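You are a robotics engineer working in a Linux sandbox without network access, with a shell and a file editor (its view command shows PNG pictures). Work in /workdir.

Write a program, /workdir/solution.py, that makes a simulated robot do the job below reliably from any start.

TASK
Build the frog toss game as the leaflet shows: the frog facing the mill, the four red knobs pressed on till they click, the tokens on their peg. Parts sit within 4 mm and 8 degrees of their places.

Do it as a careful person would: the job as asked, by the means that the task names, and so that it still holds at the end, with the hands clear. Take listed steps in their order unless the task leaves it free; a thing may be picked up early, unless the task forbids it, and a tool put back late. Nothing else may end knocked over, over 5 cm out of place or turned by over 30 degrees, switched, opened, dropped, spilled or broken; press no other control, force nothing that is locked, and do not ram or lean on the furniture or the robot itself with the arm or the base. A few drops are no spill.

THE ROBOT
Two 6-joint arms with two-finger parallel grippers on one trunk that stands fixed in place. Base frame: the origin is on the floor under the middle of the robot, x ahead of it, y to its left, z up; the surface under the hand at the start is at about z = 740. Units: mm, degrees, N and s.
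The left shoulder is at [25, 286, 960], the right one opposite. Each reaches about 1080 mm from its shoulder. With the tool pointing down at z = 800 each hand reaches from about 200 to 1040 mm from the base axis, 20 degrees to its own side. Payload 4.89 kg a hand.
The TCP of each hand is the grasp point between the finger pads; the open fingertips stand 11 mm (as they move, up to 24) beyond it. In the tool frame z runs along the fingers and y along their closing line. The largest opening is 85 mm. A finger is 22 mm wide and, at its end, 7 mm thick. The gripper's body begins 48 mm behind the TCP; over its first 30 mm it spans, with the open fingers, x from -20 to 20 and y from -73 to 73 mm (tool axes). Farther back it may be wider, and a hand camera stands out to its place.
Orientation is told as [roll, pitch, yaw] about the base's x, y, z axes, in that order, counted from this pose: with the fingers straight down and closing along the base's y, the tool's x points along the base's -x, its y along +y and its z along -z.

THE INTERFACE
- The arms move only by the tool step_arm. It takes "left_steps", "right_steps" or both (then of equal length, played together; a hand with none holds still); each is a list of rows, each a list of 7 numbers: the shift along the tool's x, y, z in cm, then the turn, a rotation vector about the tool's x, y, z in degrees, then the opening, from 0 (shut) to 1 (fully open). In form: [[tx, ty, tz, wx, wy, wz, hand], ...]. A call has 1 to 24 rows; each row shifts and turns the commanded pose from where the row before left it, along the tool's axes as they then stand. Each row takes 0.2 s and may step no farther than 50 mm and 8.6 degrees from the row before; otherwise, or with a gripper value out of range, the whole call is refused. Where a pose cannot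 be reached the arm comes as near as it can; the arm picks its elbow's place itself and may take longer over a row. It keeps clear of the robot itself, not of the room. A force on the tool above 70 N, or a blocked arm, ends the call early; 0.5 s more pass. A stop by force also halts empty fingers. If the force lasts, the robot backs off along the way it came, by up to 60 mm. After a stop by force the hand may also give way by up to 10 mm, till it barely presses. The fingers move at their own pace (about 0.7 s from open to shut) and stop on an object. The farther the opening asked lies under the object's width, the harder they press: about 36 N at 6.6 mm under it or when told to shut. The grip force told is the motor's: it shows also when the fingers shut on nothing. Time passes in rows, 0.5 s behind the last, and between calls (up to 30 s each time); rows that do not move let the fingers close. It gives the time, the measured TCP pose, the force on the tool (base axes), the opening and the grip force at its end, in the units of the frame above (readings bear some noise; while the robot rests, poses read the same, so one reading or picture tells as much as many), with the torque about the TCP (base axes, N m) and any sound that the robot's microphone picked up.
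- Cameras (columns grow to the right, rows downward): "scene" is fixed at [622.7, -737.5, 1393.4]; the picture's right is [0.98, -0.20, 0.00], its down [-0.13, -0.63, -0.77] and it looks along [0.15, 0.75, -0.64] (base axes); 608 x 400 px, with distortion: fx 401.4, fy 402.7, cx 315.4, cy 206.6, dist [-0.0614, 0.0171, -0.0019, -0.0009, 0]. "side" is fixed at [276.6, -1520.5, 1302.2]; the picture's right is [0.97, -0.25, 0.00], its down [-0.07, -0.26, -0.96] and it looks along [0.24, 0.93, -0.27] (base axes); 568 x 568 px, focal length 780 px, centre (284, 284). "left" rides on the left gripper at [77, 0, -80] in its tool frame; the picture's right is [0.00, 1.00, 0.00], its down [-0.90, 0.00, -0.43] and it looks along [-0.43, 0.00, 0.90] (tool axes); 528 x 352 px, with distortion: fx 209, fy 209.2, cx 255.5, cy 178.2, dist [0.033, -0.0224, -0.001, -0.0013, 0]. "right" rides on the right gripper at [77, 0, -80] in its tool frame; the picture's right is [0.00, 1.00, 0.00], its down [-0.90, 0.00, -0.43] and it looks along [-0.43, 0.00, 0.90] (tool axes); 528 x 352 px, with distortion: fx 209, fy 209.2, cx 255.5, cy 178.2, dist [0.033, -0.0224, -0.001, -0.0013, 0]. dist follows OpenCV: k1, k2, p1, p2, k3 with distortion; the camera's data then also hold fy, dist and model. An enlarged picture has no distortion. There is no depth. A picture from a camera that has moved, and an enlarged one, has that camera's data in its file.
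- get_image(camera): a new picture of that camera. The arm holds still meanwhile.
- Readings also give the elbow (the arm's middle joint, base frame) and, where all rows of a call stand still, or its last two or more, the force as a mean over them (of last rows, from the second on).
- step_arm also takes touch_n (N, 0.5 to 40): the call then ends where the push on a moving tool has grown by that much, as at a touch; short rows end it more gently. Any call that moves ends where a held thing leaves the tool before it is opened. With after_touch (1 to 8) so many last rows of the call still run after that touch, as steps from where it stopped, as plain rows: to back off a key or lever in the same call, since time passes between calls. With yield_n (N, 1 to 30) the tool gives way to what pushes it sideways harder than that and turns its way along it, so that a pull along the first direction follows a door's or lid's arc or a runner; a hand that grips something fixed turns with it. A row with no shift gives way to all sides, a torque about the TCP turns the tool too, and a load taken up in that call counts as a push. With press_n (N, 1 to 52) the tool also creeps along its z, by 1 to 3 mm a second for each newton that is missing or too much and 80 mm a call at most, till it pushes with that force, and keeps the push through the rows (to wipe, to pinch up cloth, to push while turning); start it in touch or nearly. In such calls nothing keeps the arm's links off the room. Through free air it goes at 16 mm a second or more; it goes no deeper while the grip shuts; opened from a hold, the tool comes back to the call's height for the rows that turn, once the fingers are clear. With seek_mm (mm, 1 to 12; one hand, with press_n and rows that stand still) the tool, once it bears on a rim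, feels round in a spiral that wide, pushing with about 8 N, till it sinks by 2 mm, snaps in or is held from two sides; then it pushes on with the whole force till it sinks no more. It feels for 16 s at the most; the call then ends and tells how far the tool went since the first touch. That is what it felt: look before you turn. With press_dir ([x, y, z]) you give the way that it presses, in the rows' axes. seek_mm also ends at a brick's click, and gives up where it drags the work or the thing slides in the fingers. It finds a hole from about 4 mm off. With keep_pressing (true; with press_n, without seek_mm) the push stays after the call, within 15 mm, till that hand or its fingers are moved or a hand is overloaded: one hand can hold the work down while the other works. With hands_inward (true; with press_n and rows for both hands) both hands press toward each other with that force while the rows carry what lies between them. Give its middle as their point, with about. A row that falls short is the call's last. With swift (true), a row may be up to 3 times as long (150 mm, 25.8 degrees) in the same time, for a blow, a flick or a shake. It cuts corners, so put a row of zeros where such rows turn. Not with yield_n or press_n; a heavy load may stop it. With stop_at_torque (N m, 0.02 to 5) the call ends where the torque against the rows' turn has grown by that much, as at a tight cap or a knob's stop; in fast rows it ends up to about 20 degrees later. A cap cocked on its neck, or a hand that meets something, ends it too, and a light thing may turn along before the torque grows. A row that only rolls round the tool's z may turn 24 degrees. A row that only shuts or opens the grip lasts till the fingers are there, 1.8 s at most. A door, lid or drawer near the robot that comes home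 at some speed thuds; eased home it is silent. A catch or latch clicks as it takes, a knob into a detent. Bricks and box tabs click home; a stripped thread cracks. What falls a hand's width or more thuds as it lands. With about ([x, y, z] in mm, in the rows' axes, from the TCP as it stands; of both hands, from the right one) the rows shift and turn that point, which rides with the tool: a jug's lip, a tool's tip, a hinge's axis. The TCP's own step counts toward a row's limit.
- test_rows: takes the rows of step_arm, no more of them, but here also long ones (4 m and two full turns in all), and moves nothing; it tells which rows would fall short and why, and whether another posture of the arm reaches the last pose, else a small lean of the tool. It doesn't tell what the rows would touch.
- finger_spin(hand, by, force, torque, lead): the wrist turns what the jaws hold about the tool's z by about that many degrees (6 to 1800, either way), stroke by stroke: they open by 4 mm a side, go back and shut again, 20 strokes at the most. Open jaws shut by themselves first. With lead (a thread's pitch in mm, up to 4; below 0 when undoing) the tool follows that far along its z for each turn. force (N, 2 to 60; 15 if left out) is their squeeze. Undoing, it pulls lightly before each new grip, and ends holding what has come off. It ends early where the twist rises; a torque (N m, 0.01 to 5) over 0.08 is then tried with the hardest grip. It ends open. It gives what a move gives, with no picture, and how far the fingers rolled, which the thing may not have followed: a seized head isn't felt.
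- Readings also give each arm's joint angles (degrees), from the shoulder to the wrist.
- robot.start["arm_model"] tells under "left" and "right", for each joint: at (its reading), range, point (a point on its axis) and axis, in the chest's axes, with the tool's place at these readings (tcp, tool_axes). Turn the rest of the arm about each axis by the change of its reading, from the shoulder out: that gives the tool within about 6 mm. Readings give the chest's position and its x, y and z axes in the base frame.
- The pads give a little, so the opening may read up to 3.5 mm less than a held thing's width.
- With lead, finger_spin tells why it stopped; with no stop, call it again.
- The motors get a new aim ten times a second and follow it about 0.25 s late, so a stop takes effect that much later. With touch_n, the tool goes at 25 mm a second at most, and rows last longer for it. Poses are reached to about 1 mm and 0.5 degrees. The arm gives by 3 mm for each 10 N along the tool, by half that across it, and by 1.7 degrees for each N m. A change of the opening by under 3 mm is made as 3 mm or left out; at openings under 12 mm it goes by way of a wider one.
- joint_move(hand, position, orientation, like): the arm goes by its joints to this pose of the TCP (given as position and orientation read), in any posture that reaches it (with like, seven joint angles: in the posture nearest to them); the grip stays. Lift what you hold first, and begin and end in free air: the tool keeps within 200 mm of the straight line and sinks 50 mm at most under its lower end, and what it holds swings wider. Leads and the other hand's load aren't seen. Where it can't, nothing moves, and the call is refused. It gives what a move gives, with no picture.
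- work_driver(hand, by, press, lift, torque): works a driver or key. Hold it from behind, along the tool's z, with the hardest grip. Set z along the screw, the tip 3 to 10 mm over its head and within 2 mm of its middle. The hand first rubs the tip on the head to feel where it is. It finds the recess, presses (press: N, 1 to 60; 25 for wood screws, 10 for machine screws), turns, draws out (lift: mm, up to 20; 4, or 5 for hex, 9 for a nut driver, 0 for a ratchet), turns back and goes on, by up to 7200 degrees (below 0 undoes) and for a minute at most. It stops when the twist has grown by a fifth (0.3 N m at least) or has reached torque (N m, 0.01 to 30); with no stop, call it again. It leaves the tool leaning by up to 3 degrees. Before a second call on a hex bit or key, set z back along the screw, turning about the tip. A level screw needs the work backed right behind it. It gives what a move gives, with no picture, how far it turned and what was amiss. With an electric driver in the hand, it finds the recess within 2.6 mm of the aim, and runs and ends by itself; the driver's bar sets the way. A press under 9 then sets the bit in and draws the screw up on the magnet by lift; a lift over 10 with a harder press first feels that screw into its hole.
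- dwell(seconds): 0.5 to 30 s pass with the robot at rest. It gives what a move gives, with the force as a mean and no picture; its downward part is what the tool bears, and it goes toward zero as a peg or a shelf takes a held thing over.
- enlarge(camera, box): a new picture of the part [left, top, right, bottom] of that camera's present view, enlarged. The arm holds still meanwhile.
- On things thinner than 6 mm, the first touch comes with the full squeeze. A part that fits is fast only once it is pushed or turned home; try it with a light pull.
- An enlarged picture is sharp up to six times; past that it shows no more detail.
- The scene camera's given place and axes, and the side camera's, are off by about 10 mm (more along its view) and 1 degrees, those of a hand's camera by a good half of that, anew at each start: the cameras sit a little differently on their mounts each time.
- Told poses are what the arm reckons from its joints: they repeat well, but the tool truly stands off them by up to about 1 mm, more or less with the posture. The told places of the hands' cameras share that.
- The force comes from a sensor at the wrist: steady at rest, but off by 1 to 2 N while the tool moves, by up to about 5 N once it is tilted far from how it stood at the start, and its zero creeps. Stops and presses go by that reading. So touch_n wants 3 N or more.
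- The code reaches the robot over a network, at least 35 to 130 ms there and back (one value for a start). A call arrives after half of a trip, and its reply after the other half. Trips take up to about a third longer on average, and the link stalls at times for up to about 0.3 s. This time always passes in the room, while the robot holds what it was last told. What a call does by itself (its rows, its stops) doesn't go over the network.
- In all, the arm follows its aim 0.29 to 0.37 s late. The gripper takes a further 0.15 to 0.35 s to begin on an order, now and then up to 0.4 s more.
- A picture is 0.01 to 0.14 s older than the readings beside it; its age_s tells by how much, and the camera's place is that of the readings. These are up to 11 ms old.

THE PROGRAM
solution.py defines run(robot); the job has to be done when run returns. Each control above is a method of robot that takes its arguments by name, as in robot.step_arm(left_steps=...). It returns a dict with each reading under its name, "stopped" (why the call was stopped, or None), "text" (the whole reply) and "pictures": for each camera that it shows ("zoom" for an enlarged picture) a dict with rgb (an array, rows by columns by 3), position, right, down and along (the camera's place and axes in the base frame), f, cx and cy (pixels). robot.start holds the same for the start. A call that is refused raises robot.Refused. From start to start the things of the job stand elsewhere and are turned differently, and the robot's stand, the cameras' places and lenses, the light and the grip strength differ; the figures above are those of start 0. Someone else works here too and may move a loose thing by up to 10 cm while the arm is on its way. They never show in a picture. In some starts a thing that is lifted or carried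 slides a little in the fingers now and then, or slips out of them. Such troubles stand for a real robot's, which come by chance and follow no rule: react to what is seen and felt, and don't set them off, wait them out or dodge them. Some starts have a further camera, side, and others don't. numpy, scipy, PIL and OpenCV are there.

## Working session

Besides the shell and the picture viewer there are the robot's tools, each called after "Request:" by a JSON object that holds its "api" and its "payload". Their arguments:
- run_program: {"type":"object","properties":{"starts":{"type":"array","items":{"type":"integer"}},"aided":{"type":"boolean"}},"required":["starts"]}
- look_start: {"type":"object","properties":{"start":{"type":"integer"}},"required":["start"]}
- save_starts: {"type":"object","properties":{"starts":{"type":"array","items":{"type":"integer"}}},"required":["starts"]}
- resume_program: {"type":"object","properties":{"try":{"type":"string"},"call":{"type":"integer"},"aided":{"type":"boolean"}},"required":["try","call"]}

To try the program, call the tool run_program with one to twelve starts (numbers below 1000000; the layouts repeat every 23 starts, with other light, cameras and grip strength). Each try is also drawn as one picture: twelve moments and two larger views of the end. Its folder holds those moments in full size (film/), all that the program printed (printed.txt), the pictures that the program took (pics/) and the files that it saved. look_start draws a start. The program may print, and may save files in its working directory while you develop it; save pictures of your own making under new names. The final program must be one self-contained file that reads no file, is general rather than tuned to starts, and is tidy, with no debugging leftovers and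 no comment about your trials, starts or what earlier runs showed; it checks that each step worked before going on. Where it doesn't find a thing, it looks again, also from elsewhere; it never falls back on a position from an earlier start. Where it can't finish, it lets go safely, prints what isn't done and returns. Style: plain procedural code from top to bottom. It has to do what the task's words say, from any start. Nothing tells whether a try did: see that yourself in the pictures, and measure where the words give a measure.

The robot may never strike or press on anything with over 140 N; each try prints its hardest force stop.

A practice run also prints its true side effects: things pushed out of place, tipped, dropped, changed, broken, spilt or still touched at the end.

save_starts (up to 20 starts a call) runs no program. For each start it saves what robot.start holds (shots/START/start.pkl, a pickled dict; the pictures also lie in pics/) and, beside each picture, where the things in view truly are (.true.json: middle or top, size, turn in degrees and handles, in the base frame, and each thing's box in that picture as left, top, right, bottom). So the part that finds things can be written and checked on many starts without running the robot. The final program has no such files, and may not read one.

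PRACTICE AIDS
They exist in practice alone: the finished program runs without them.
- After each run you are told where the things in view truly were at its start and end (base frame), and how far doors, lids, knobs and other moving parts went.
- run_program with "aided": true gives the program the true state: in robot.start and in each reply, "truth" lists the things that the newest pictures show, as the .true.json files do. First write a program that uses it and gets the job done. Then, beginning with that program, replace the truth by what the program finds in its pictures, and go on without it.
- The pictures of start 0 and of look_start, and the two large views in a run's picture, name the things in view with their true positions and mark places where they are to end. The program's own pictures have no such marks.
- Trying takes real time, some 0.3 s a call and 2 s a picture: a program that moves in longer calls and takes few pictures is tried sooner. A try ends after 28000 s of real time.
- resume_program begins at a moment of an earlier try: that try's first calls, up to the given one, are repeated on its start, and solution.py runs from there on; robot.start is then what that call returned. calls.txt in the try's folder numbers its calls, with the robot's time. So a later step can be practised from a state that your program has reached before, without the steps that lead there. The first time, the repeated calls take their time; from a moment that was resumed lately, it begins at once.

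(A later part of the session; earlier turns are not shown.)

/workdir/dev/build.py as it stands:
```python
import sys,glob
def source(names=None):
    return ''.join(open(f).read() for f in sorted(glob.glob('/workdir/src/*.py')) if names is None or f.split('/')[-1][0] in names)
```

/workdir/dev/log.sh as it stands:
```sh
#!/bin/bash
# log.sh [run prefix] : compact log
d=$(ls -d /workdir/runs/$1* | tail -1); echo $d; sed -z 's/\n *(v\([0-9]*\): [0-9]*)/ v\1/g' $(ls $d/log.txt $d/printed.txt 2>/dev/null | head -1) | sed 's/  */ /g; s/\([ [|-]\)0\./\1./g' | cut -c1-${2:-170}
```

```bash
cd /workdir
dev/log.sh 033_start11 170 | grep -v '^---' | sed -n 1,32p | cut -c1-200; dev/log.sh 033_start14 170 | grep -v '^---' | sed -n '/TEST DROP back/,/SET back/p' | grep -v "touch\|look\|borne" | cut -c1-170 | head -110
```

```text
/workdir/runs/033_start11
DROPS {'long divider': 1, 'frog': 1, 'short divider': 1, 'knob': 2}
 73 stock cabinet[762. 211. 776.] t0 m1.00 deck[689. 496. 763.] t0 m1.00 tray[747. -91. 758.] t0 m1.00 back board[877. -94. 791.] t0 m1.00 token[617. -13. 769.] t1 m1.00 
 73 PLAN post left aside to [880. 410. 740.] t0 cost 6.5 width 16 tilts 1 0 [898. 153. 762.]
 112 hover post left found .91 [-.24 -.82 .17 |-.99 .06 -.77] open 31.0 v2
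 118 shut gap 16.0 of 16.0 [-.30 -.18 .31 | .04 .11 -.00] [.0, .0, .6]
 129 put down [-.09 -.53 .22 |-.00 -.10 -.10]
 132 PLAN long divider left seat cost 2.3 width 6 tilts 15 15 [993. 454. 767.]
 136 hover long divider left found .87 [-.80 1.43 .50 |-.06 -.08 .05] open 30.0 v3
 142 shut gap 6.1 of 6.0 [ .21 -.49 .15 |-.02 .20 -.01] [.1, .1, .5]
 147 TEST DROP long divider 11 of 26 [895. 355. 873.]
 148 TROUBLE the long divider was dropped for a test
 195 stock long divider[883. 354. 749.] t72 m1.29 missing []
 TRUE v4
 195 PLAN post left aside to [870. 440. 740.] t0 cost 6.8 width 12 tilts 0 0 [880. 410. 762.]
 223 hover post left found .94 [-.57 -.86 -.21 |-.50 .07 -.30] open 36.0 v5
 230 shut gap 12.0 of 12.0 [ .47 .02 -.59 |-.30 -.06 -.10] [.5, .3, .4]
 237 put down [ .78 .18 .29 |-.10 -.10 .10]
 241 PLAN post left aside to [870. 440. 740.] t0 cost 6.8 width 12 tilts 0 0 [870. 440. 762.]
 252 hover post left found .93 [ .33 -.09 -.38 |-.42 -.13 .08] open 36.0 v6
 259 shut gap 12.0 of 12.0 [ .02 .07 -.12 |-.08 -.17 .02] [.1, .2, .3]
 267 put down [ .32 -.26 -.48 |-.10 -.00 .10]
 270 PLAN post left aside to [870. 440. 740.] t0 cost 6.8 width 12 tilts 0 0 [870. 440. 762.]
 282 hover post left found .92 [ .25 -.23 -.23 |-.46 -.07 -.02] open 36.0 v7
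 288 shut gap 12.0 of 12.0 [ .38 .10 .33 |-.04 -.23 .12] [.3, -.1, .7]
 296 put down [ .12 -.39 -.23 |-.10 -.00 .10]
 300 PLAN post left aside to [870. 440. 740.] t0 cost 6.8 width 12 tilts 0 0 [870. 440. 762.]
 311 hover post left found .95 [-.24 -.07 -.15 |-.45 -.05 -.05] open 36.0 v8
 318 shut gap 12.0 of 12.0 [ .47 .44 -.35 |-.05 -.15 .15] [.5, .4, .4]
 326 put down [ .16 -.23 -.15 |-.10 .10 .10]
 329 PLAN post left aside to [870. 440. 740.] t0 cost 6.8 width 12 tilts 0 0 [870. 440. 762.]
 340 hover post left found .93 [ .10 .44 -.30 |-.51 .07 -.21] open 36.0 v9
 708 TEST DROP back board 4 of 9 [ 837. -127. 876.]
 710 TROUBLE the back board was dropped for a test
 765 stock back board[817. -70. 755.] t93 m1.70 missing []
 TRUE v55
 780 dragged back board [821.79 -74.12 759. ] [846.1 -32.7 780.8] 
 781 TROUBLE the back board had to be drawn out
 816 gone: [('bridge', [904.0, -39.0, 768.0])]
 816 stock back board[840. -30. 752.] t92 m1.67 bridge[928. -38. 747.] t90 m1.25 missing []
 TRUE v56
 831 dragged back board [844.57 -34. 756. ] [868.4 7.3 771.2] 
 833 TROUBLE the back board had to be drawn out
 870 stock back board[855. -4. 744.] t90 m1.83 missing []
 TRUE v57
 884 dragged back board [859.46 -7.96 748. ] [889.7 23.2 771.5] 
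 885 TROUBLE the back board had to be drawn out
 935 gone: [('post', [940.0, 70.0, 762.0]), ('bridge', [928.0, -38.0, 747.0])]
 935 stock back board[888. 27. 744.] t90 m1.69 bridge[934. -38. 747.] t90 m1.27 post[948. 78. 762.] t0 m1.12 missing []
 TRUE v58
 953 dragged back board [893.46 24.04 748. ] [855.5 -10.1 772.3] 
 954 TROUBLE the back board had to be drawn out
 988 stock back board[855. -5. 744.] t90 m1.87 missing []
 TRUE v59
 1002 dragged back board [860.07 -9.08 748. ] [881.2 30.2 772.5] 
 1003 TROUBLE the back board had to be drawn out
 1036 stock back board[879. 35. 744.] t90 m1.75 missing []
 TRUE v60
 1051 dragged back board [884.2 31.77 748. ] [856.4 -11.2 772.6] 
 1052 TROUBLE the back board had to be drawn out
 1091 stock back board[856. -5. 744.] t90 m1.77 missing []
 TRUE v61
 1105 dragged back board [860.59 -8.77 748. ] [881.4 30.4 772.5] 
 1107 TROUBLE the back board had to be drawn out
 1148 stock back board[879. 34. 744.] t90 m1.79 missing []
 TRUE v62
 1162 dragged back board [883.7 30.75 748. ] [856.6 -10.6 772.5] 
 1164 TROUBLE the back board had to be drawn out
 1208 stock back board[856. -6. 744.] t90 m1.75 missing []
 TRUE v63
 1222 dragged back board [860.32 -9.56 748. ] [881.8 29.6 772.7] 
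 1224 TROUBLE the back board had to be drawn out
 1273 stock back board[880. 35. 744.] t90 m1.77 missing []
 TRUE v64
 1288 dragged back board [884.65 30.94 748. ] [857.2 -11.9 772.4] 
 1289 TROUBLE the back board had to be drawn out
 1324 stock back board[856. -6. 744.] t90 m1.68 missing []
 TRUE v65
 1338 dragged back board [860.73 -9.4 748. ] [881.1 28.2 772.5] 
 1340 TROUBLE the back board had to be drawn out
 1391 stock back board[879. 33. 744.] t90 m1.74 missing []
 TRUE v66
 1406 dragged back board [884.07 29.68 748. ] [856.7 -12.6 772.5] 
 1407 TROUBLE the back board had to be drawn out
 1452 stock back board[856. -7. 744.] t90 m1.83 missing []
 TRUE v67
 1466 dragged back board [860.64 -10.64 748. ] [898.6 11.5 772.7] 
 1468 TROUBLE the back board had to be drawn out
 1517 gone: [('bridge', [934.0, -38.0, 747.0])]
 1517 stock back board[894. 15. 744.] t90 m1.72 bridge[943. -33. 747.] t90 m1.29 missing []
 TRUE v68
 1532 dragged back board [898.79 12.12 748. ] [853.6 -12.8 772.7] 
 1534 TROUBLE the back board had to be drawn out
 1561 gone: [('post', [948.0, 78.0, 762.0])]
 1561 stock back board[855. -8. 744.] t90 m1.82 post[955. 77. 762.] t0 m1.20 missing []
 TRUE v69
 1577 dragged back board [859.46 -12.08 748. ] [897.7 9.7 772.6] 
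 1578 TROUBLE the back board had to be drawn out
 1610 stock back board[893. 14. 744.] t90 m1.71 missing []
 TRUE v70
 1610 PLAN bridge right aside to [ 753. -343. 763.] t90 cost 16.8 width 58 tilts 15 15 [943. -33. 747.]
 1622 hover bridge right found .90 [ 3.42 .39 -.53 | .14 .12 1.08] open 82.0 v71
 1628 shut gap 60.3 of 58.0 [-.28 -.06 .96 |-.18 -.20 .27] [-.4, -2.1, 4.2]
 1631 TROUBLE the bridge could not be gripped
 1668 stock bridge[946. -33. 747.] t90 m1.33 missing []
 TRUE v72
 1668 PLAN bridge right aside to [ 753. -343. 763.] t90 cost 20.7 width 58 tilts 15 15 [946. -33. 747.]
 1677 hover bridge right found .91 [ .32 -.61 -.54 | .18 .02 .07] open 82.0 v73
 1683 shut gap 58.0 of 58.0 [ .17 -.35 .70 |-.27 -.03 .13] [-.4, -1.4, .5]
 1697 put down [ .18 .40 .19 | .04 .13 .13]
 1700 PLAN post left aside to [750. 310. 740.] t0 cost 7.5 width 16 tilts 15 15 [955. 77. 762.]
 1727 hover post left found .85 [-.16 -.59 .18 |-.16 -.10 .01] open 28.0 v74
 1732 shut gap 16.1 of 16.0 [ .06 .19 .06 | .13 -.31 -.10] [-1.8, 2.5, .6]
 1741 put down [ .81 .35 -.03 |-.02 .22 -.17]
 1744 PLAN post left seat cost 1.3 width 12 tilts 0 0 [750. 310. 762.]
 1748 hover post left found .91 [ .23 -.83 -.17 |-.36 -.27 -.33] open 36.0 v75
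 1754 shut gap 12.0 of 12.0 [-.62 .05 .38 |-.08 .02 .03] [-1.4, 2.4, 1.0]
 1779 entry 0 False [ .46 -.01 -5.35 |-.07 .22 .05] [-1.4, 2.3, .1]
 1781 foot [.5 .1] [-1.9, 2.4, .2]
 1787 SET post .83 [-.17 .25 -.05 | .64 .10 -.33] [.6 . ] v79
 1787 PLAN post right seat cost 1.9 width 12 tilts 15 15 [ 953. -182. 762.]
 1798 hover post right found .95 [ .18 -.25 -.70 | .32 -.31 -.09] open 36.0 v80
 1804 shut gap 12.0 of 12.0 [-.28 -.35 -.07 |-.05 -.08 -.36] [-.7, -1.1, .9]
 1834 entry 0 False [-.19 -.26 -5.98 |-.02 -.28 -.27] [-.1, -1.2, .1]
 1836 foot [.4 .1] [-.7, -1.6, 1.6]
 1842 SET post .86 [-.00 .38 .01 | .81 -.11 1.83] [.8 .1] v85
 1842 PLAN mill right seat cost 1.5 width 27 tilts 0 0 [ 725. -190. 770.]
 1853 hover mill right found .89 [-.22 .34 -1.25 | .67 -.61 -.04] open 51.2 v86
 1859 shut gap 27.3 of 27.2 [ .30 -.17 -.28 |-.04 .25 .10] [-.2, -1.0, .3]
 1863 TEST DROP mill 8 of 9 [699. 74. 880.]
 1864 TROUBLE the mill was dropped for a test
 1910 stock mill[700. 74. 827.] t1 m1.00 missing []
 TRUE v87
 1910 adopted mill
 1923 squared [-.28 .01 8.15 
 1932 SET mill .75 [ .47 -.38 .74 |14.69 -.04 .05] [.6 .8] v88
 1940 squared [ 1.47 .14 8.45 
 1946 SET mill .80 [ .46 .40 .75 |-2.09 .01 .05] [.6 .8] v89
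 1946 PLAN bridge right seat cost 1.3 width 14 tilts 0 0 [ 738. -472. 768.]
 1958 hover bridge right found .92 [ .10 .33 -.18 |-.15 .28 -.01] open 38.0 v90
 1964 shut gap 14.0 of 14.0 [-.57 -.53 .03 |-.32 .16 -.21] [.0, -.7, -.1]
 1992 entry 0 False [-.08 -.13 -4.49 |-.11 .26 .26] [.3, -.8, .1]
```

```bash
cd /workdir; dev/log.sh 033_start15 170 | grep -v '^---' | sed -n '/TEST DROP back/,/SET back/p' | grep -v "touch\|borne" | cut -c1-170 | head -70;  dev/log.sh 033_start15 170 | grep -B12 -A8 "deck does not sit" | cut -c1-170
```

```text
 950 TEST DROP back board 8 of 12 [856. 88. 911.]
 952 TROUBLE the back board was dropped for a test
 989 gone: [('post', [924.0, 25.0, 762.0])]
 989 stock back board[897. 119. 787.] t159 m1.01 missing ['post']
 TRUE v67
 1020 dragged back board [907.98 112.79 773. ] [953.9 128.3 784.2] 
 1021 TROUBLE the back board had to be drawn out
 1048 stock back board[897. 120. 784.] t161 m1.06 post[923. 1. 746.] t89 m1.25 missing []
 TRUE v68
 1070 dragged back board [894.38 106.48 811. ] [937.5 116.2 844.7] 
 SOUND 1014 heard: thud
 1071 TROUBLE the back board had to be drawn out
 1118 stock back board[965. 135. 744.] t90 m1.69 missing []
 TRUE v69
 1138 dragged back board [971.07 135.34 748. ] [1004.8 160.8 773.7] 
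 1139 TROUBLE the back board had to be drawn out
 1171 stock back board[1004. 156. 744.] t90 m1.78 missing []
 TRUE v70
 1192 dragged back board [1010.35 155.9 748. ] [1002.2 110.4 774.2] 
 1193 TROUBLE the back board had to be drawn out
 1230 stock back board[1004. 108. 744.] t90 m1.69 missing []
 TRUE v71
 1251 dragged back board [1010.24 108.05 748. ] [957.3 98.9 774.3] 
 1252 TROUBLE the back board had to be drawn out
 1291 stock back board[961. 97. 744.] t90 m1.53 missing []
 TRUE v72
 1313 dragged back board [966.57 97.46 748. ] [1006.6 100.6 774.1] 
 1315 TROUBLE the back board had to be drawn out
 1341 stock back board[1006. 97. 744.] t90 m1.72 missing []
 TRUE v73
 1341 PLAN back board left aside to [739. 383. 744.] t90 cost 59.4 width 80 tilts 45 45 [1006. 97. 744.]
 1354 hover back board left found .94 [ .08 .13 -.13 | .21 .81 .12] open 85.0 v74
 1361 shut gap 80.0 of 80.0 [ .50 .34 1.58 |-.08 -.30 .22] [.2, .1, 3.2]
 1374 put down [-.32 -.05 .33 |-.14 .10 -.06]
 1377 PLAN back board left across to [ 714. -173. 850.] t69 cost 13.1 width 80 tilts 0 45 [739. 428. 744.]
 1380 hover back board left found .91 [-.73 .21 .07 | .04 .10 -.24] open 85.0 v75
 1386 shut gap 80.0 of 80.0 [ .07 .08 -.01 |-.24 .01 -.16] [.7, -.6, .4]
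 1399 look [.92] [ .16 -.18 .13 |-.19 -.12 -.19] v76
 1405 shut gap 8.2 of 8.0 [-.04 -.25 -.39 | .27 -.20 .16] [1.3, -1.7, 1.6]
 1424 look [.87 .89] [-.18 -.02 .80 | .09 -.09 -.17] [-.44 -.03 .00 |-.00 -.00 .07] v77
 1427 look [.85 .89] [-.08 -.02 .01 | .01 -.04 .01] [-.03 -.16 .00 |-.00 -.00 -.03] v78
 1432 entry 0 False [ .05 .08 -5.27 | .14 .17 .08] [1.6, -1.7, .7]
 1432 look [.86 .87] [ .20 .01 -.13 |-.02 .06 -.01] [-.19 .01 .00 |-.00 -.00 -.00] v79
 1435 look [.86 .88] [-.17 -.12 -.04 | .08 -.09 -.01] [ .12 .09 .00 |-.00 -.00 -.00] v80
 1435 foot [.4 .3] [1.5, -1.1, 2.4]
 1440 SET back board .93 [ .14 .35 -.10 | .01 -.02 .06] [ .5 -.1] v81
 221 shut gap 44.1 of 44.0 [ .19 .11 -.47 | .09 .18 .18] [.4, -.5, .4]
--- call 269 cpu 62 mem 472
 230 look [.82 .63] [ .32 .01 -.86 |-.16 -.17 .17] [ 1.24 .38 -.00 | .00 .00 .02] v15
 232 look [.82 .65] [-.10 .08 .08 | .01 -.02 -.01] [-.13 -.19 -.00 | .00 .00 .03] v16
 243 entry 0 True [-.02 .09 .14 | .00 .06 -.23] [-.3, -.8, -1.9]
 246 look [.83 .66] [ .03 .01 .11 |-.06 -.01 -.03] [ .05 -.01 -.00 | .00 .00 .00] v17
 254 entry 1 False [-.56 -.16 -5.25 | .01 -.10 .09] [-.7, -.9, -2.4]
 254 look [.82 .79] [ .14 -.16 1.27 |-.16 -1.75 .07] [-.63 .33 .00 | .00 .00 -.03] v18
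 273 seek [-3.62 .95 -27.04 |-1.47 -.68 .25] the left tool went since the first touch: [-3.9, 2.0, -3.2]
 274 look [.83 .59] [-.75 -.06 -5.52 | .39 1.50 -.40] [-.50 3.25 -.00 | .00 .00 .89] v19
 274 foot [4.9 1.7] [-.3, 2.5, .7]
 279 SET deck .29 [ .87 -.55 1.55 |-.46 .37 -.21] [1.6 3.1] v20
 279 TROUBLE the deck does not sit in its place
 324 borne cabinet .15
 324 game now at [782.31 161.12 739.98] from [782.31 161.12 739.98]
 324 stock deck[777. 158. 813.] t0 m1.26 missing [] v21
--- call 390 cpu 74 mem 472
 324 PLAN deck left seat cost 2.3 width 44 tilts 0 0 [777. 158. 813.]
 344 hover deck left found .85 [-.07 -.03 -.13 | .00 .02 -.01] open 68.0 v22
 351 shut gap 44.1 of 44.0 [ 1.04 .93 .98 |-.18 -.10 .24] [.4, -.7, .9]
--- call 401 cpu 74 mem 472
```

```bash
cd /workdir; ls; ls src dev bak; wc -l src/*; cp bak/final_032.py solution.py
```

```text
bak
dev
m.png
m2.png
pics
runs
shots
solution.py
src
start0
tab.py
bak:
final_024.py
final_032.py
src_a
src_b
src_c
src_d
src_e
src_f
src_g

dev:
L6.pkl
L6.pkl.m
L7.pkl
L7.pkl.m
L8.pkl
L8.pkl.m
S13.pkl
S23.pkl
S24.pkl
S25.pkl
S26.pkl
S27.pkl
S28.pkl
S29.pkl
S30.pkl
S31.pkl
S32.pkl
S33.pkl
S34.pkl
S36.pkl
S37.pkl
S38.pkl
S39.pkl
S40.pkl
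S42.pkl
S44.pkl
S45.pkl
S48.pkl
S57.pkl
W23.pkl
W24.pkl
W25.pkl
W26.pkl
W27.pkl
W28.pkl
W29.pkl
W30.pkl
W31.pkl
W32.pkl
W33.pkl
W34.pkl
W36.pkl
W37.pkl
W38.pkl
W39.pkl
W40.pkl
W42.pkl
W44.pkl
W45.pkl
W48.pkl
W57.pkl
W60.pkl
W61.pkl
W63.pkl
W64.pkl
W65.pkl
W66.pkl
W67.pkl
W68.pkl
W69.pkl
__pycache__
a.png
all.sh
all_new.txt
b.png
ba.py
build.py
c.png
c1.py
c2.py
c3.py
c4.py
c5.py
c6.py
c7.py
c8.py
common.py
d1.py
d2.py
d3.py
d4.py
d5.py
d6.py
d7.py
d8.py
d9.py
dropdata.py
drops.py
endsheet.py
f1.py
f2.py
f3.py
final.py
harness.py
kin.py
lib0.py
log.sh
m1.py
m2.py
m3.py
metro.py
o1.txt
o2.txt
off.py
p1.py
p2.py
q1.py
q2.py
q3.py
q4.py
q5.py
q6.py
q7.py
r1.py
r2.py
r3.py
r4.py
r5.py
r6.py
r7.py
r8.py
s1.py
s2.py
s3.py
s4.py
s5.py
s6.py
s7.py
s8.py
sheet.py
sol_drops.py
sol_main.py
t1.py
t2.py
t3.py
t4.py
t5.py
tab.py
v.py

src:
a_base.py
b_parts.py
c_arm.py
d_eye.py
e_fit.py
f_find.py
g_plan.py
h_act.py
i_task.py
   184 src/a_base.py
   234 src/b_parts.py
   121 src/c_arm.py
   119 src/d_eye.py
   157 src/e_fit.py
   503 src/f_find.py
   294 src/g_plan.py
   495 src/h_act.py
   156 src/i_task.py
  2263 total
```

```bash
cd /workdir; cat src/a_base* src/b_parts*
```

```text
"""Builds the frog toss game: finds each part with the hand cameras, turns it upright and sets it in."""
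import functools
import itertools
from types import SimpleNamespace

import cv2
import numpy as np
from scipy import ndimage
from scipy.spatial import ConvexHull, cKDTree
from scipy.spatial.transform import Rotation

X, Y, Z = np.eye(3)
BOTH = (-1, 1)
HANDS = ("left", "right")
OTHER = {"left": "right", "right": "left"}
TABLE, TRAY = 740.0, 756.0

world = SimpleNamespace()


class Trouble(Exception):
    """A step did not work out."""


# ---------------------------------------------------------------- poses (4 x 4, mm and degrees)

def norm(v):
    return np.linalg.norm(v, axis=-1)


def unit(v):
    return np.asarray(v, float) / np.maximum(norm(v), 1e-12)[..., None]


def turn(vector):
    return Rotation.from_rotvec(np.array(vector, float), degrees=True).as_matrix()


def turn_of(R):
    return Rotation.from_matrix(R).as_rotvec(degrees=True)


def pose(place=(0, 0, 0), axes=np.eye(3)):
    place, axes = np.asarray(place, float), np.asarray(axes, float)
    T = np.zeros(np.broadcast_shapes(place.shape[:-1], axes.shape[:-2]) + (4, 4))
    T[..., :3, :3], T[..., :3, 3], T[..., 3, 3] = axes, place, 1
    return T


def spun(degrees, axis=Z):
    return pose(axes=turn(np.multiply.outer(degrees, axis)))


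def inv(T):
    return np.linalg.inv(T)


def carry(T, points):
    return np.asarray(points, float) @ np.swapaxes(T[..., :3, :3], -1, -2) + T[..., None, :3, 3]


def point(T, place):
    return T[..., :3, :3] @ np.asarray(place, float) + T[..., :3, 3]


def shifted(T, by):
    return pose(T[..., :3, 3] + by, T[..., :3, :3])


def turned_about(T, vector, centre):
    R = turn(vector)
    return pose(centre + R @ (T[:3, 3] - centre), R @ T[:3, :3])


def angle(a, b):
    return np.degrees(np.arccos(np.clip((unit(a) * unit(b)).sum(-1), -1, 1)))


def heading(v):
    return np.degrees(np.arctan2(v[1], v[0]))


def turn_onto(a, b):
    """The least turn, as a rotation vector, that brings direction a onto b."""
    return unit(np.cross(a, b) + 1e-9 * np.cross(a, (0.3, 0.5, 0.8))) * angle(a, b)[..., None]


def grid(*values):
    return np.array(list(itertools.product(*map(np.atleast_1d, values))), float)


# ---------------------------------------------------------------- shapes, made of convex solids

def box(x, y, z):
    """Each argument is a range, or a width that lies evenly about zero."""
    return grid(*[s if np.ndim(s) else (-s / 2, s / 2) for s in (x, y, z)])


def circle(radius, z, at=(0, 0), sides=24):
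    a = np.arange(sides) * 2 * np.pi / sides
    return np.c_[at[0] + radius * np.cos(a), at[1] + radius * np.sin(a), np.full(sides, float(z))]


def rectangle(width, depth, z, at=(0, 0)):
    return box(width, depth, (z,))[[0, 1, 3, 2]] + (*at, 0)


def lathe(profile, at=(0, 0), sides=24):
    return np.vstack([circle(radius, z, at, sides) for radius, z in profile])


def plate(outline, y):
    """An outline in the x-z plane, drawn out over a thickness in y."""
    return np.array([(x, side * y / 2, z) for x, z in outline for side in BOTH], float)


def egg(centre, radii, pitch=0.0):
    ball = lathe([(np.sin(a), np.cos(a)) for a in np.radians(np.arange(11.25, 180, 22.5))], sides=16)
    return (ball * radii * 1.013) @ turn(X * pitch).T + centre


def bounded(planes):
    return SimpleNamespace(planes=np.vstack(planes), starts=np.cumsum([0] + [len(p) for p in planes[:-1]]))


def shape(solids, holes=(), step=1.0):
    """Planes and edge samples of convex solids. A hole or a marking is (rim, outward normal of its face)."""
    planes, rough, edges = [], [], []
    few = unit(np.delete(grid(*[(-1, 0, 1)] * 3), 13, 0))
    for corners in solids:
        hull = ConvexHull(corners)
        planes.append(hull.equations[np.unique(hull.equations.round(5) + 0.0, axis=0, return_index=True)[1]])
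        rough.append(planes[-1] if len(planes[-1]) < 36 else np.c_[few, -(corners @ few.T).max(0)])
        normals = hull.equations[:, :3]
        for i, k in itertools.product(range(len(normals)), range(3)):
            j = hull.neighbors[i, k]
            if i < j and normals[i] @ normals[j] < 0.99999:
                sharp = normals[i] @ normals[j] < 0.82 and len(planes[-1]) < 90
                edges.append((*corners[np.delete(hull.simplices[i], k)], normals[i], normals[j], (sharp, 0, 0)))
    for rim, normal in holes:
        edges += [(a, b, normal, normal, (1, 1, 0)) for a, b in zip(rim, np.roll(rim, 1, 0))]
    a, b, n1, n2, flags = np.array(edges).transpose(1, 0, 2)
    count = np.maximum(1, np.round(norm(b - a) / step)).astype(int)
    i = np.repeat(np.arange(len(a)), count)
    at = a[i] + np.concatenate([(np.arange(n) + 0.5) / n for n in count])[:, None] * (b - a)[i]
    model = bounded(planes)
    bare = [distance_to(model, at + 0.15 * n - 0.15 * unit(m - (n * m).sum(1)[:, None] * n)) > 0.05
            for n, m in ((n1[i], n2[i]), (n2[i], n1[i]))]
    keep = bare[0] & bare[1] | (flags[i, 1] > 0)
    model.at, i = at[keep], i[keep]
    model.along, model.n1, model.n2, model.sharp = ((b - a) / count[:, None])[i], n1[i], n2[i], flags[i, 0] > 0
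    model.rough, model.solids, model.corners = bounded(rough), solids, np.vstack(solids)
    model.low, model.high = model.corners.min(0), model.corners.max(0)
    model.middle = (model.low + model.high) / 2
    model.radius = norm(model.corners - model.middle).max()
    model.dots = spread(np.vstack([model.corners, model.at]), 110)
    return model


def spread(points, count):
    """So many of the points, as far apart as may be."""
    chosen, gaps = [], norm(points - points.mean(0))
    for _ in range(count):
        chosen.append(points[gaps.argmax()])
        gaps = np.minimum(gaps if len(chosen) > 1 else np.inf, norm(points - chosen[-1]))
    return np.array(chosen)


def distance_to(model, points):
    """How far points lie outside a shape (negative inside); near corners it tells a little less."""
    parts = [np.maximum.reduceat(some @ model.planes[:, :3].T + model.planes[:, 3], model.starts, axis=1).min(1)
             for some in np.array_split(points, len(points) // 2000 + 1)]
    return np.concatenate(parts)


def hidden_by(model, points, eye, grow):
    """Which points the shape, grown by so much, hides from the eye (all in the shape's frame)."""
    normals, offsets = model.planes[:, :3], model.planes[:, 3] - grow
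    here, there = points @ normals.T + offsets, normals @ eye + offsets
    with np.errstate(divide="ignore", invalid="ignore"):
        t = here / (here - there)
    enter = np.maximum.reduceat(np.where(here > 0, np.where(there > 0, 2, t), 0), model.starts, axis=1)
    leave = np.minimum.reduceat(np.where((here <= 0) & (there > 0), t, 1), model.starts, axis=1)
    return (enter < leave).any(1)


# ---------------------------------------------------------------- the parts (origin at the bottom centre)

CORNERS = grid((-110, 110), (-90, 90))
RINGS = [(-70, 52), (70, 52), (-58, -66), (58, -66)]


def cabinet_shape():
    solids = [box(240, 200, (0, 8))]
    for s in BOTH:
        solids += [box(240, (s * 90, s * 100), (8, 50)), box((s * 110, s * 120), 180, (8, 50))]
        for u in BOTH:
            guide = plate([(u * 3.3, 8), (u * 9.3, 8), (u * 9.3, 43), (u * 5.3, 43), (u * 3.3, 40)], 7)
            solids += [guide + (0, s * 86.5, 0), guide[:, [1, 0, 2]] + (s * 106.5, 0, 0),
                       box((s * 100, s * 110), (u * 80, u * 90), (8, 50)),
                       lathe([(4, 50), (4, 71), (3, 73)], (s * 110, u * 90))]
    return shape(solids, step=2)


def divider_shape(length, bridge):
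    ends = [plate([(s * length / 2, 2), (s * (length / 2 - 2), 0), (s * 3.35, 0), (s * 3.35, 38), (s * length / 2, 38)], 6)
            for s in BOTH]
    return shape(ends + [box(6.7, 6, bridge)], step=1.5)


def deck_shape():
    solids = [box(240, 200, (0, 12)), box(48, (18, 62), (12, 30)),
              lathe([(11, 12), (11, 16)], (0, -75)), lathe([(4, 16), (4, 44), (3, 46)], (0, -75))]
    rims = [rectangle(50, 40, 12, (0, -24)), rectangle(12.6, 16.8, 30, (0, 40))]
    rims += [circle(4.4, 12, at) for at in CORNERS] + [circle(20.5, 12, at, 48) for at in RINGS]
    for s in BOTH:
        rims += [circle(3.8, 12, (s * 60, 88)), circle(3.3, 12, (s * 55, -6)), circle(3.3, 12, (s * 105, -6)),
                 rectangle(6.6, 10.6, 12, (s * 37, -24)), circle(17.5, 12, (s * 80, -6), 48)]
    return shape(solids, [(rim, Z) for rim in rims], step=1.5)


def knob_shape():
    dome = [(9, 12), (9.5, 15.5), (9.3, 17.8), (8.4, 20.5), (6.6, 22.8), (3.9, 24.4), (1, 25)]
    return shape([lathe([(9, 0), (9, 12)]), lathe(dome)], [(circle(4.4, 0), -Z)])


def frog_shape():
    solids = [box(12, 16, (0, 12)), box(40, 38, (12, 15)), egg((0, 4.3, 28), (15.85, 18.5, 13.1), -27.6),
              egg((0, -8.7, 44.8), (15.25, 14.55, 5.1), -33.8), egg((0, -11.7, 33.5), (15.4, 13.75, 4.3), 9.8)]
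    for s in BOTH:
        solids += [egg((s * 8, -6.7, 50.25), (3.9, 3.9, 3.9)), egg((s * 14.4, 8.1, 22.15), (6.05, 11.4, 8)),
                   egg((s * 13.8, -11.1, 22.5), (3.2, 3.2, 9.9), -27.7)]
    return shape(solids)


def board_shape():
    top = [(90 * np.cos(a), 61 + 30 * np.sin(a)) for a in np.radians(np.arange(0, 181, 15))]
    pins = [lathe([(3.5, 0), (3.5, 11)], (s * 60, 0)) for s in BOTH]
    return shape([plate([(-90, 11), (90, 11)] + top, 8)] + pins, step=1.5)


def post_shape():
    cheeks = [plate([(s * 3, 34), (s * 8, 34), (s * 8, 44), (s * 5, 44), (s * 3, 40)], 12)[:, [1, 0, 2]] for s in BOTH]
    return shape([box(6, 10, (0, 11)), box(12, 16, (11, 34))] + cheeks)


def mill_shape():
    rounds = [lathe([(2.5, -46), (2.5, 46)])] + [lathe([(5, s * 26.5), (5, s * 29.5)]) for s in BOTH]
    return shape([r[:, [2, 0, 1]] for r in rounds] + [carry(spun(s * 45, X), box(42, 36, 2.7)) for s in BOTH])


def arch(radii, degrees):
    return [(r * np.cos(a), 27 + r * np.sin(a)) for r in radii for a in np.radians(degrees)]


def bridge_shape():
    solids = [plate(arch((21, 29), (a, a + 22.5)), 14) for a in np.arange(0, 180, 22.5)]
    for s in BOTH:
        solids += [box((s * 21, s * 29), 14, (11, 27)), lathe([(3, 0), (3, 11)], (s * 25, 0))]
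    return shape(solids)


def token_shape():
    return shape([lathe([(16, 0), (16, 7)], sides=32)], [(circle(5.3, 7), Z), (circle(5.3, 0), -Z)])


def tray_shape():
    pegs = [lathe(profile, (x, -262), 12) for x in (-75, 0, 75) for profile in ([(9, 16), (9, 26)], [(4, 26), (4, 36)])]
    rims = [circle(3.3, 16, (x, -70)) for x in (-113, -63, 63, 113)] + [rectangle(12.6, 16.6, 16, (0, -70))]
    rims += [rectangle(6.6, 10.6, 16, (x, -140)) for x in (-110, -60)]
    return shape([box(270, (-290, 30), (0, 16))] + pegs, [(rim, Z) for rim in rims], step=2)


def rack_shape():
    blocks = [box((s * 52, s * 68), y, (8, 22)) for s in BOTH for y in ((-36, -25.5), 37, (25.5, 36))]
    return shape([box(140, 76, (0, 8))] + blocks, step=2)


def leaflet_shape():
    return shape([carry(spun(-30, X), box(420, (0, 2), (0, 297))) + Z * 4.7, box(416, (6, 170), (0, 3))], step=3)


SHAPES = {"cabinet": cabinet_shape(), "long divider": divider_shape(219, (0, 18.5)), "short divider": divider_shape(179, (19.5, 38)),
          "deck": deck_shape(), "knob": knob_shape(), "frog": frog_shape(), "back board": board_shape(), "post": post_shape(),
          "mill": mill_shape(), "bridge": bridge_shape(), "token": token_shape(),
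          "tray": tray_shape(), "rack": rack_shape(), "leaflet": leaflet_shape()}


HOLDS = {"tray": [("back board", (0, 0, 5))] + [("token", (x, -262, 26)) for x in (-75, 0, 75)],
         "full rack": [("long divider", (0, 22, 8)), ("short divider", (0, -22, 8))]}
SHAPES["full rack"] = shape(SHAPES["rack"].solids + [solid + place for kind, place in HOLDS["full rack"] for solid in SHAPES[kind].solids],
                            step=2)
COLOURS = {"deck": "cream", "back board": "green", "frog": "brass", "token": "brass", "mill": "red", "knob": "red",
           "bridge": "blue", "post": "black"}
DIVIDERS, SMALL = ("long divider", "short divider"), ("knob", "frog", "post", "mill", "bridge", "token")
COUNTS = {"cabinet": 1, "long divider": 1, "short divider": 1, "deck": 1, "back board": 1, "token": 3, "frog": 1, "mill": 1,
          "knob": 4, "bridge": 2, "post": 2}
HALF_TURN, ANY_TURN = spun(np.array([0, 180])), spun(np.arange(0, 360, 15))
SYMMETRIES = {"knob": ANY_TURN, "token": np.vstack([ANY_TURN, pose(Z * 7) @ spun(180, X) @ ANY_TURN]),
              "mill": (HALF_TURN[:, None] @ spun(np.arange(0, 360, 90), X)).reshape(-1, 4, 4),
              "frog": HALF_TURN[:1], "back board": HALF_TURN[:1], "deck": HALF_TURN[:1],
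              "post": HALF_TURN, "bridge": HALF_TURN, "long divider": HALF_TURN, "short divider": HALF_TURN}
SEATS = {"long divider": [pose((0, 0, 8))], "short divider": [pose((0, 0, 8)) @ spun(90)], "deck": pose((0, 0, 50)) @ HALF_TURN,
         "knob": [pose((x, y, 12)) for x, y in CORNERS], "frog": [pose((0, 40, 18))], "back board": [pose((0, 88, 1))],
         "post": [pose((x, -24, 1)) for x in (-37, 37)], "mill": [pose((0, -24, 37.5))],
         "bridge": [pose((x, -6, 1)) for x in (-80, 80)], "token": [pose((0, -75, z)) for z in (16, 23, 30)]}
NEEDS = {kind: ("cabinet", "deck") for kind in SEATS} | {
    "long divider": ("cabinet",), "short divider": ("cabinet", "long divider"), "deck": ("cabinet", *DIVIDERS),
    "mill": ("cabinet", "deck", "post")}


@functools.cache
def bulk(kind):
    """Points scattered in and around a part, and how far outside it each lies."""
    model = SHAPES[kind]
    points = np.random.default_rng(0).uniform(model.low - 6, model.high + 6, (40000, 3))
    return points, distance_to(model.rough, points)


@functools.cache
def resting_poses(kind):
    """The ways in which a part can rest on a level surface at height zero, with its centre of mass over the origin."""
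    points, depth = bulk(kind)
    centre, faces = points[depth < 0].mean(0), ConvexHull(SHAPES[kind].corners).equations
    heights = -(faces @ (*centre, 1))
    downs, poses = [], []
    for down, height in sorted(zip(faces[:, :3], heights), key=lambda face: face[1]):
        balanced = (faces @ (*(centre + height * down), 1)).max() < 0.01
        if balanced and all(angle(SYMMETRIES[kind][:, :3, :3] @ down, other).min() > 10 for other in downs):
            downs.append(down)
            poses.append(pose(Z * height, turn(turn_onto(down, -Z))) @ pose(-centre))
    return np.array(poses)


def tipping_angle(kind, T):
    """By how many degrees a part can be tilted from a resting pose before it topples."""
    points, depth = bulk(kind)
    corners = carry(T, SHAPES[kind].corners)
    margin = -ConvexHull(corners[corners[:, 2] < 0.25, :2], qhull_options="QJ").equations[:, 2].max()
    return np.degrees(np.arctan2(margin, point(T, points[depth < 0].mean(0))[2]))


@functools.cache
def steady_poses(kind):
    """The resting poses in which a part may be left. A bridge stands on its pins."""
    return np.array([T for T in resting_poses(kind) if tipping_angle(kind, T) > 7 or kind == "bridge" and T[2, 2] > 0.99])


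def new_thing(kind, T):
    return SimpleNamespace(name=object(), kind=kind, model=SHAPES[kind], T=T, merit=1.0, placed=False, finished=False,
                           tries=0, upward=Z)


# ---------------------------------------------------------------- what is known of the things

def all_of(kind):
    return [thing for thing in world.things if thing.kind == kind]


def missing(kind):
    return COUNTS[kind] - len(all_of(kind))


def placed(kind):
    return [part for part in all_of(kind) if part.placed]


def loose(*kinds):
    return [part for part in world.things if part.kind in kinds and not part.placed]


def obstacles(*but):
    return [thing for thing in world.things if all(thing is not other for other in but)]


def done(kind):
    return sum(part.finished for part in placed(kind)) == COUNTS[kind]


def ready(kind):
    """Whether all that a kind of part goes onto is there."""
    return all(all_of(need) if need == "cabinet" else done(need) for need in NEEDS[kind])


def base_of(kind):
    return all_of("cabinet" if kind in (*DIVIDERS, "deck") else "deck")[0]


def apartness(kind, A, B):
    """How far a part's surface in one pose stands off from that in another."""
    return np.sort(distance_to(SHAPES[kind].rough, carry(inv(A) @ B, SHAPES[kind].dots)))[-4]


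def free_seats(kind):
    """The places that wait for parts of a kind. The deck turns its back to the right, where the back board waits, or to the far side."""
    cabinet = all_of("cabinet")[0].T
    deck = placed("deck")[0].T if placed("deck") else min(cabinet @ SEATS["deck"], key=lambda T: T[1, 1] - 0.3 * T[0, 1])
    if kind == "deck":
        return [deck]
    frame = cabinet if kind in DIVIDERS else deck
    return [frame @ seat for seat in SEATS[kind] if all(apartness(kind, part.seat, seat) > 3 for part in placed(kind))]


def seat_poses(kind):
    """All poses in which the next part of a kind would sit in a place of its own."""
    return np.vstack([seat @ SYMMETRIES[kind] for seat in free_seats(kind)[:1 if kind == "token" else None]])


def carry_along():
    """Keeps held parts with their hands, and set parts with the game."""
    for hand, part in world.held.items():
        if part:
            part.T = tool(hand) @ part.grip
    for deck in placed("deck"):
        all_of("cabinet")[0].T = deck.T @ inv(deck.seat)
    for part in world.things:
        if part.placed:
            part.T = base_of(part.kind).T @ part.seat
```

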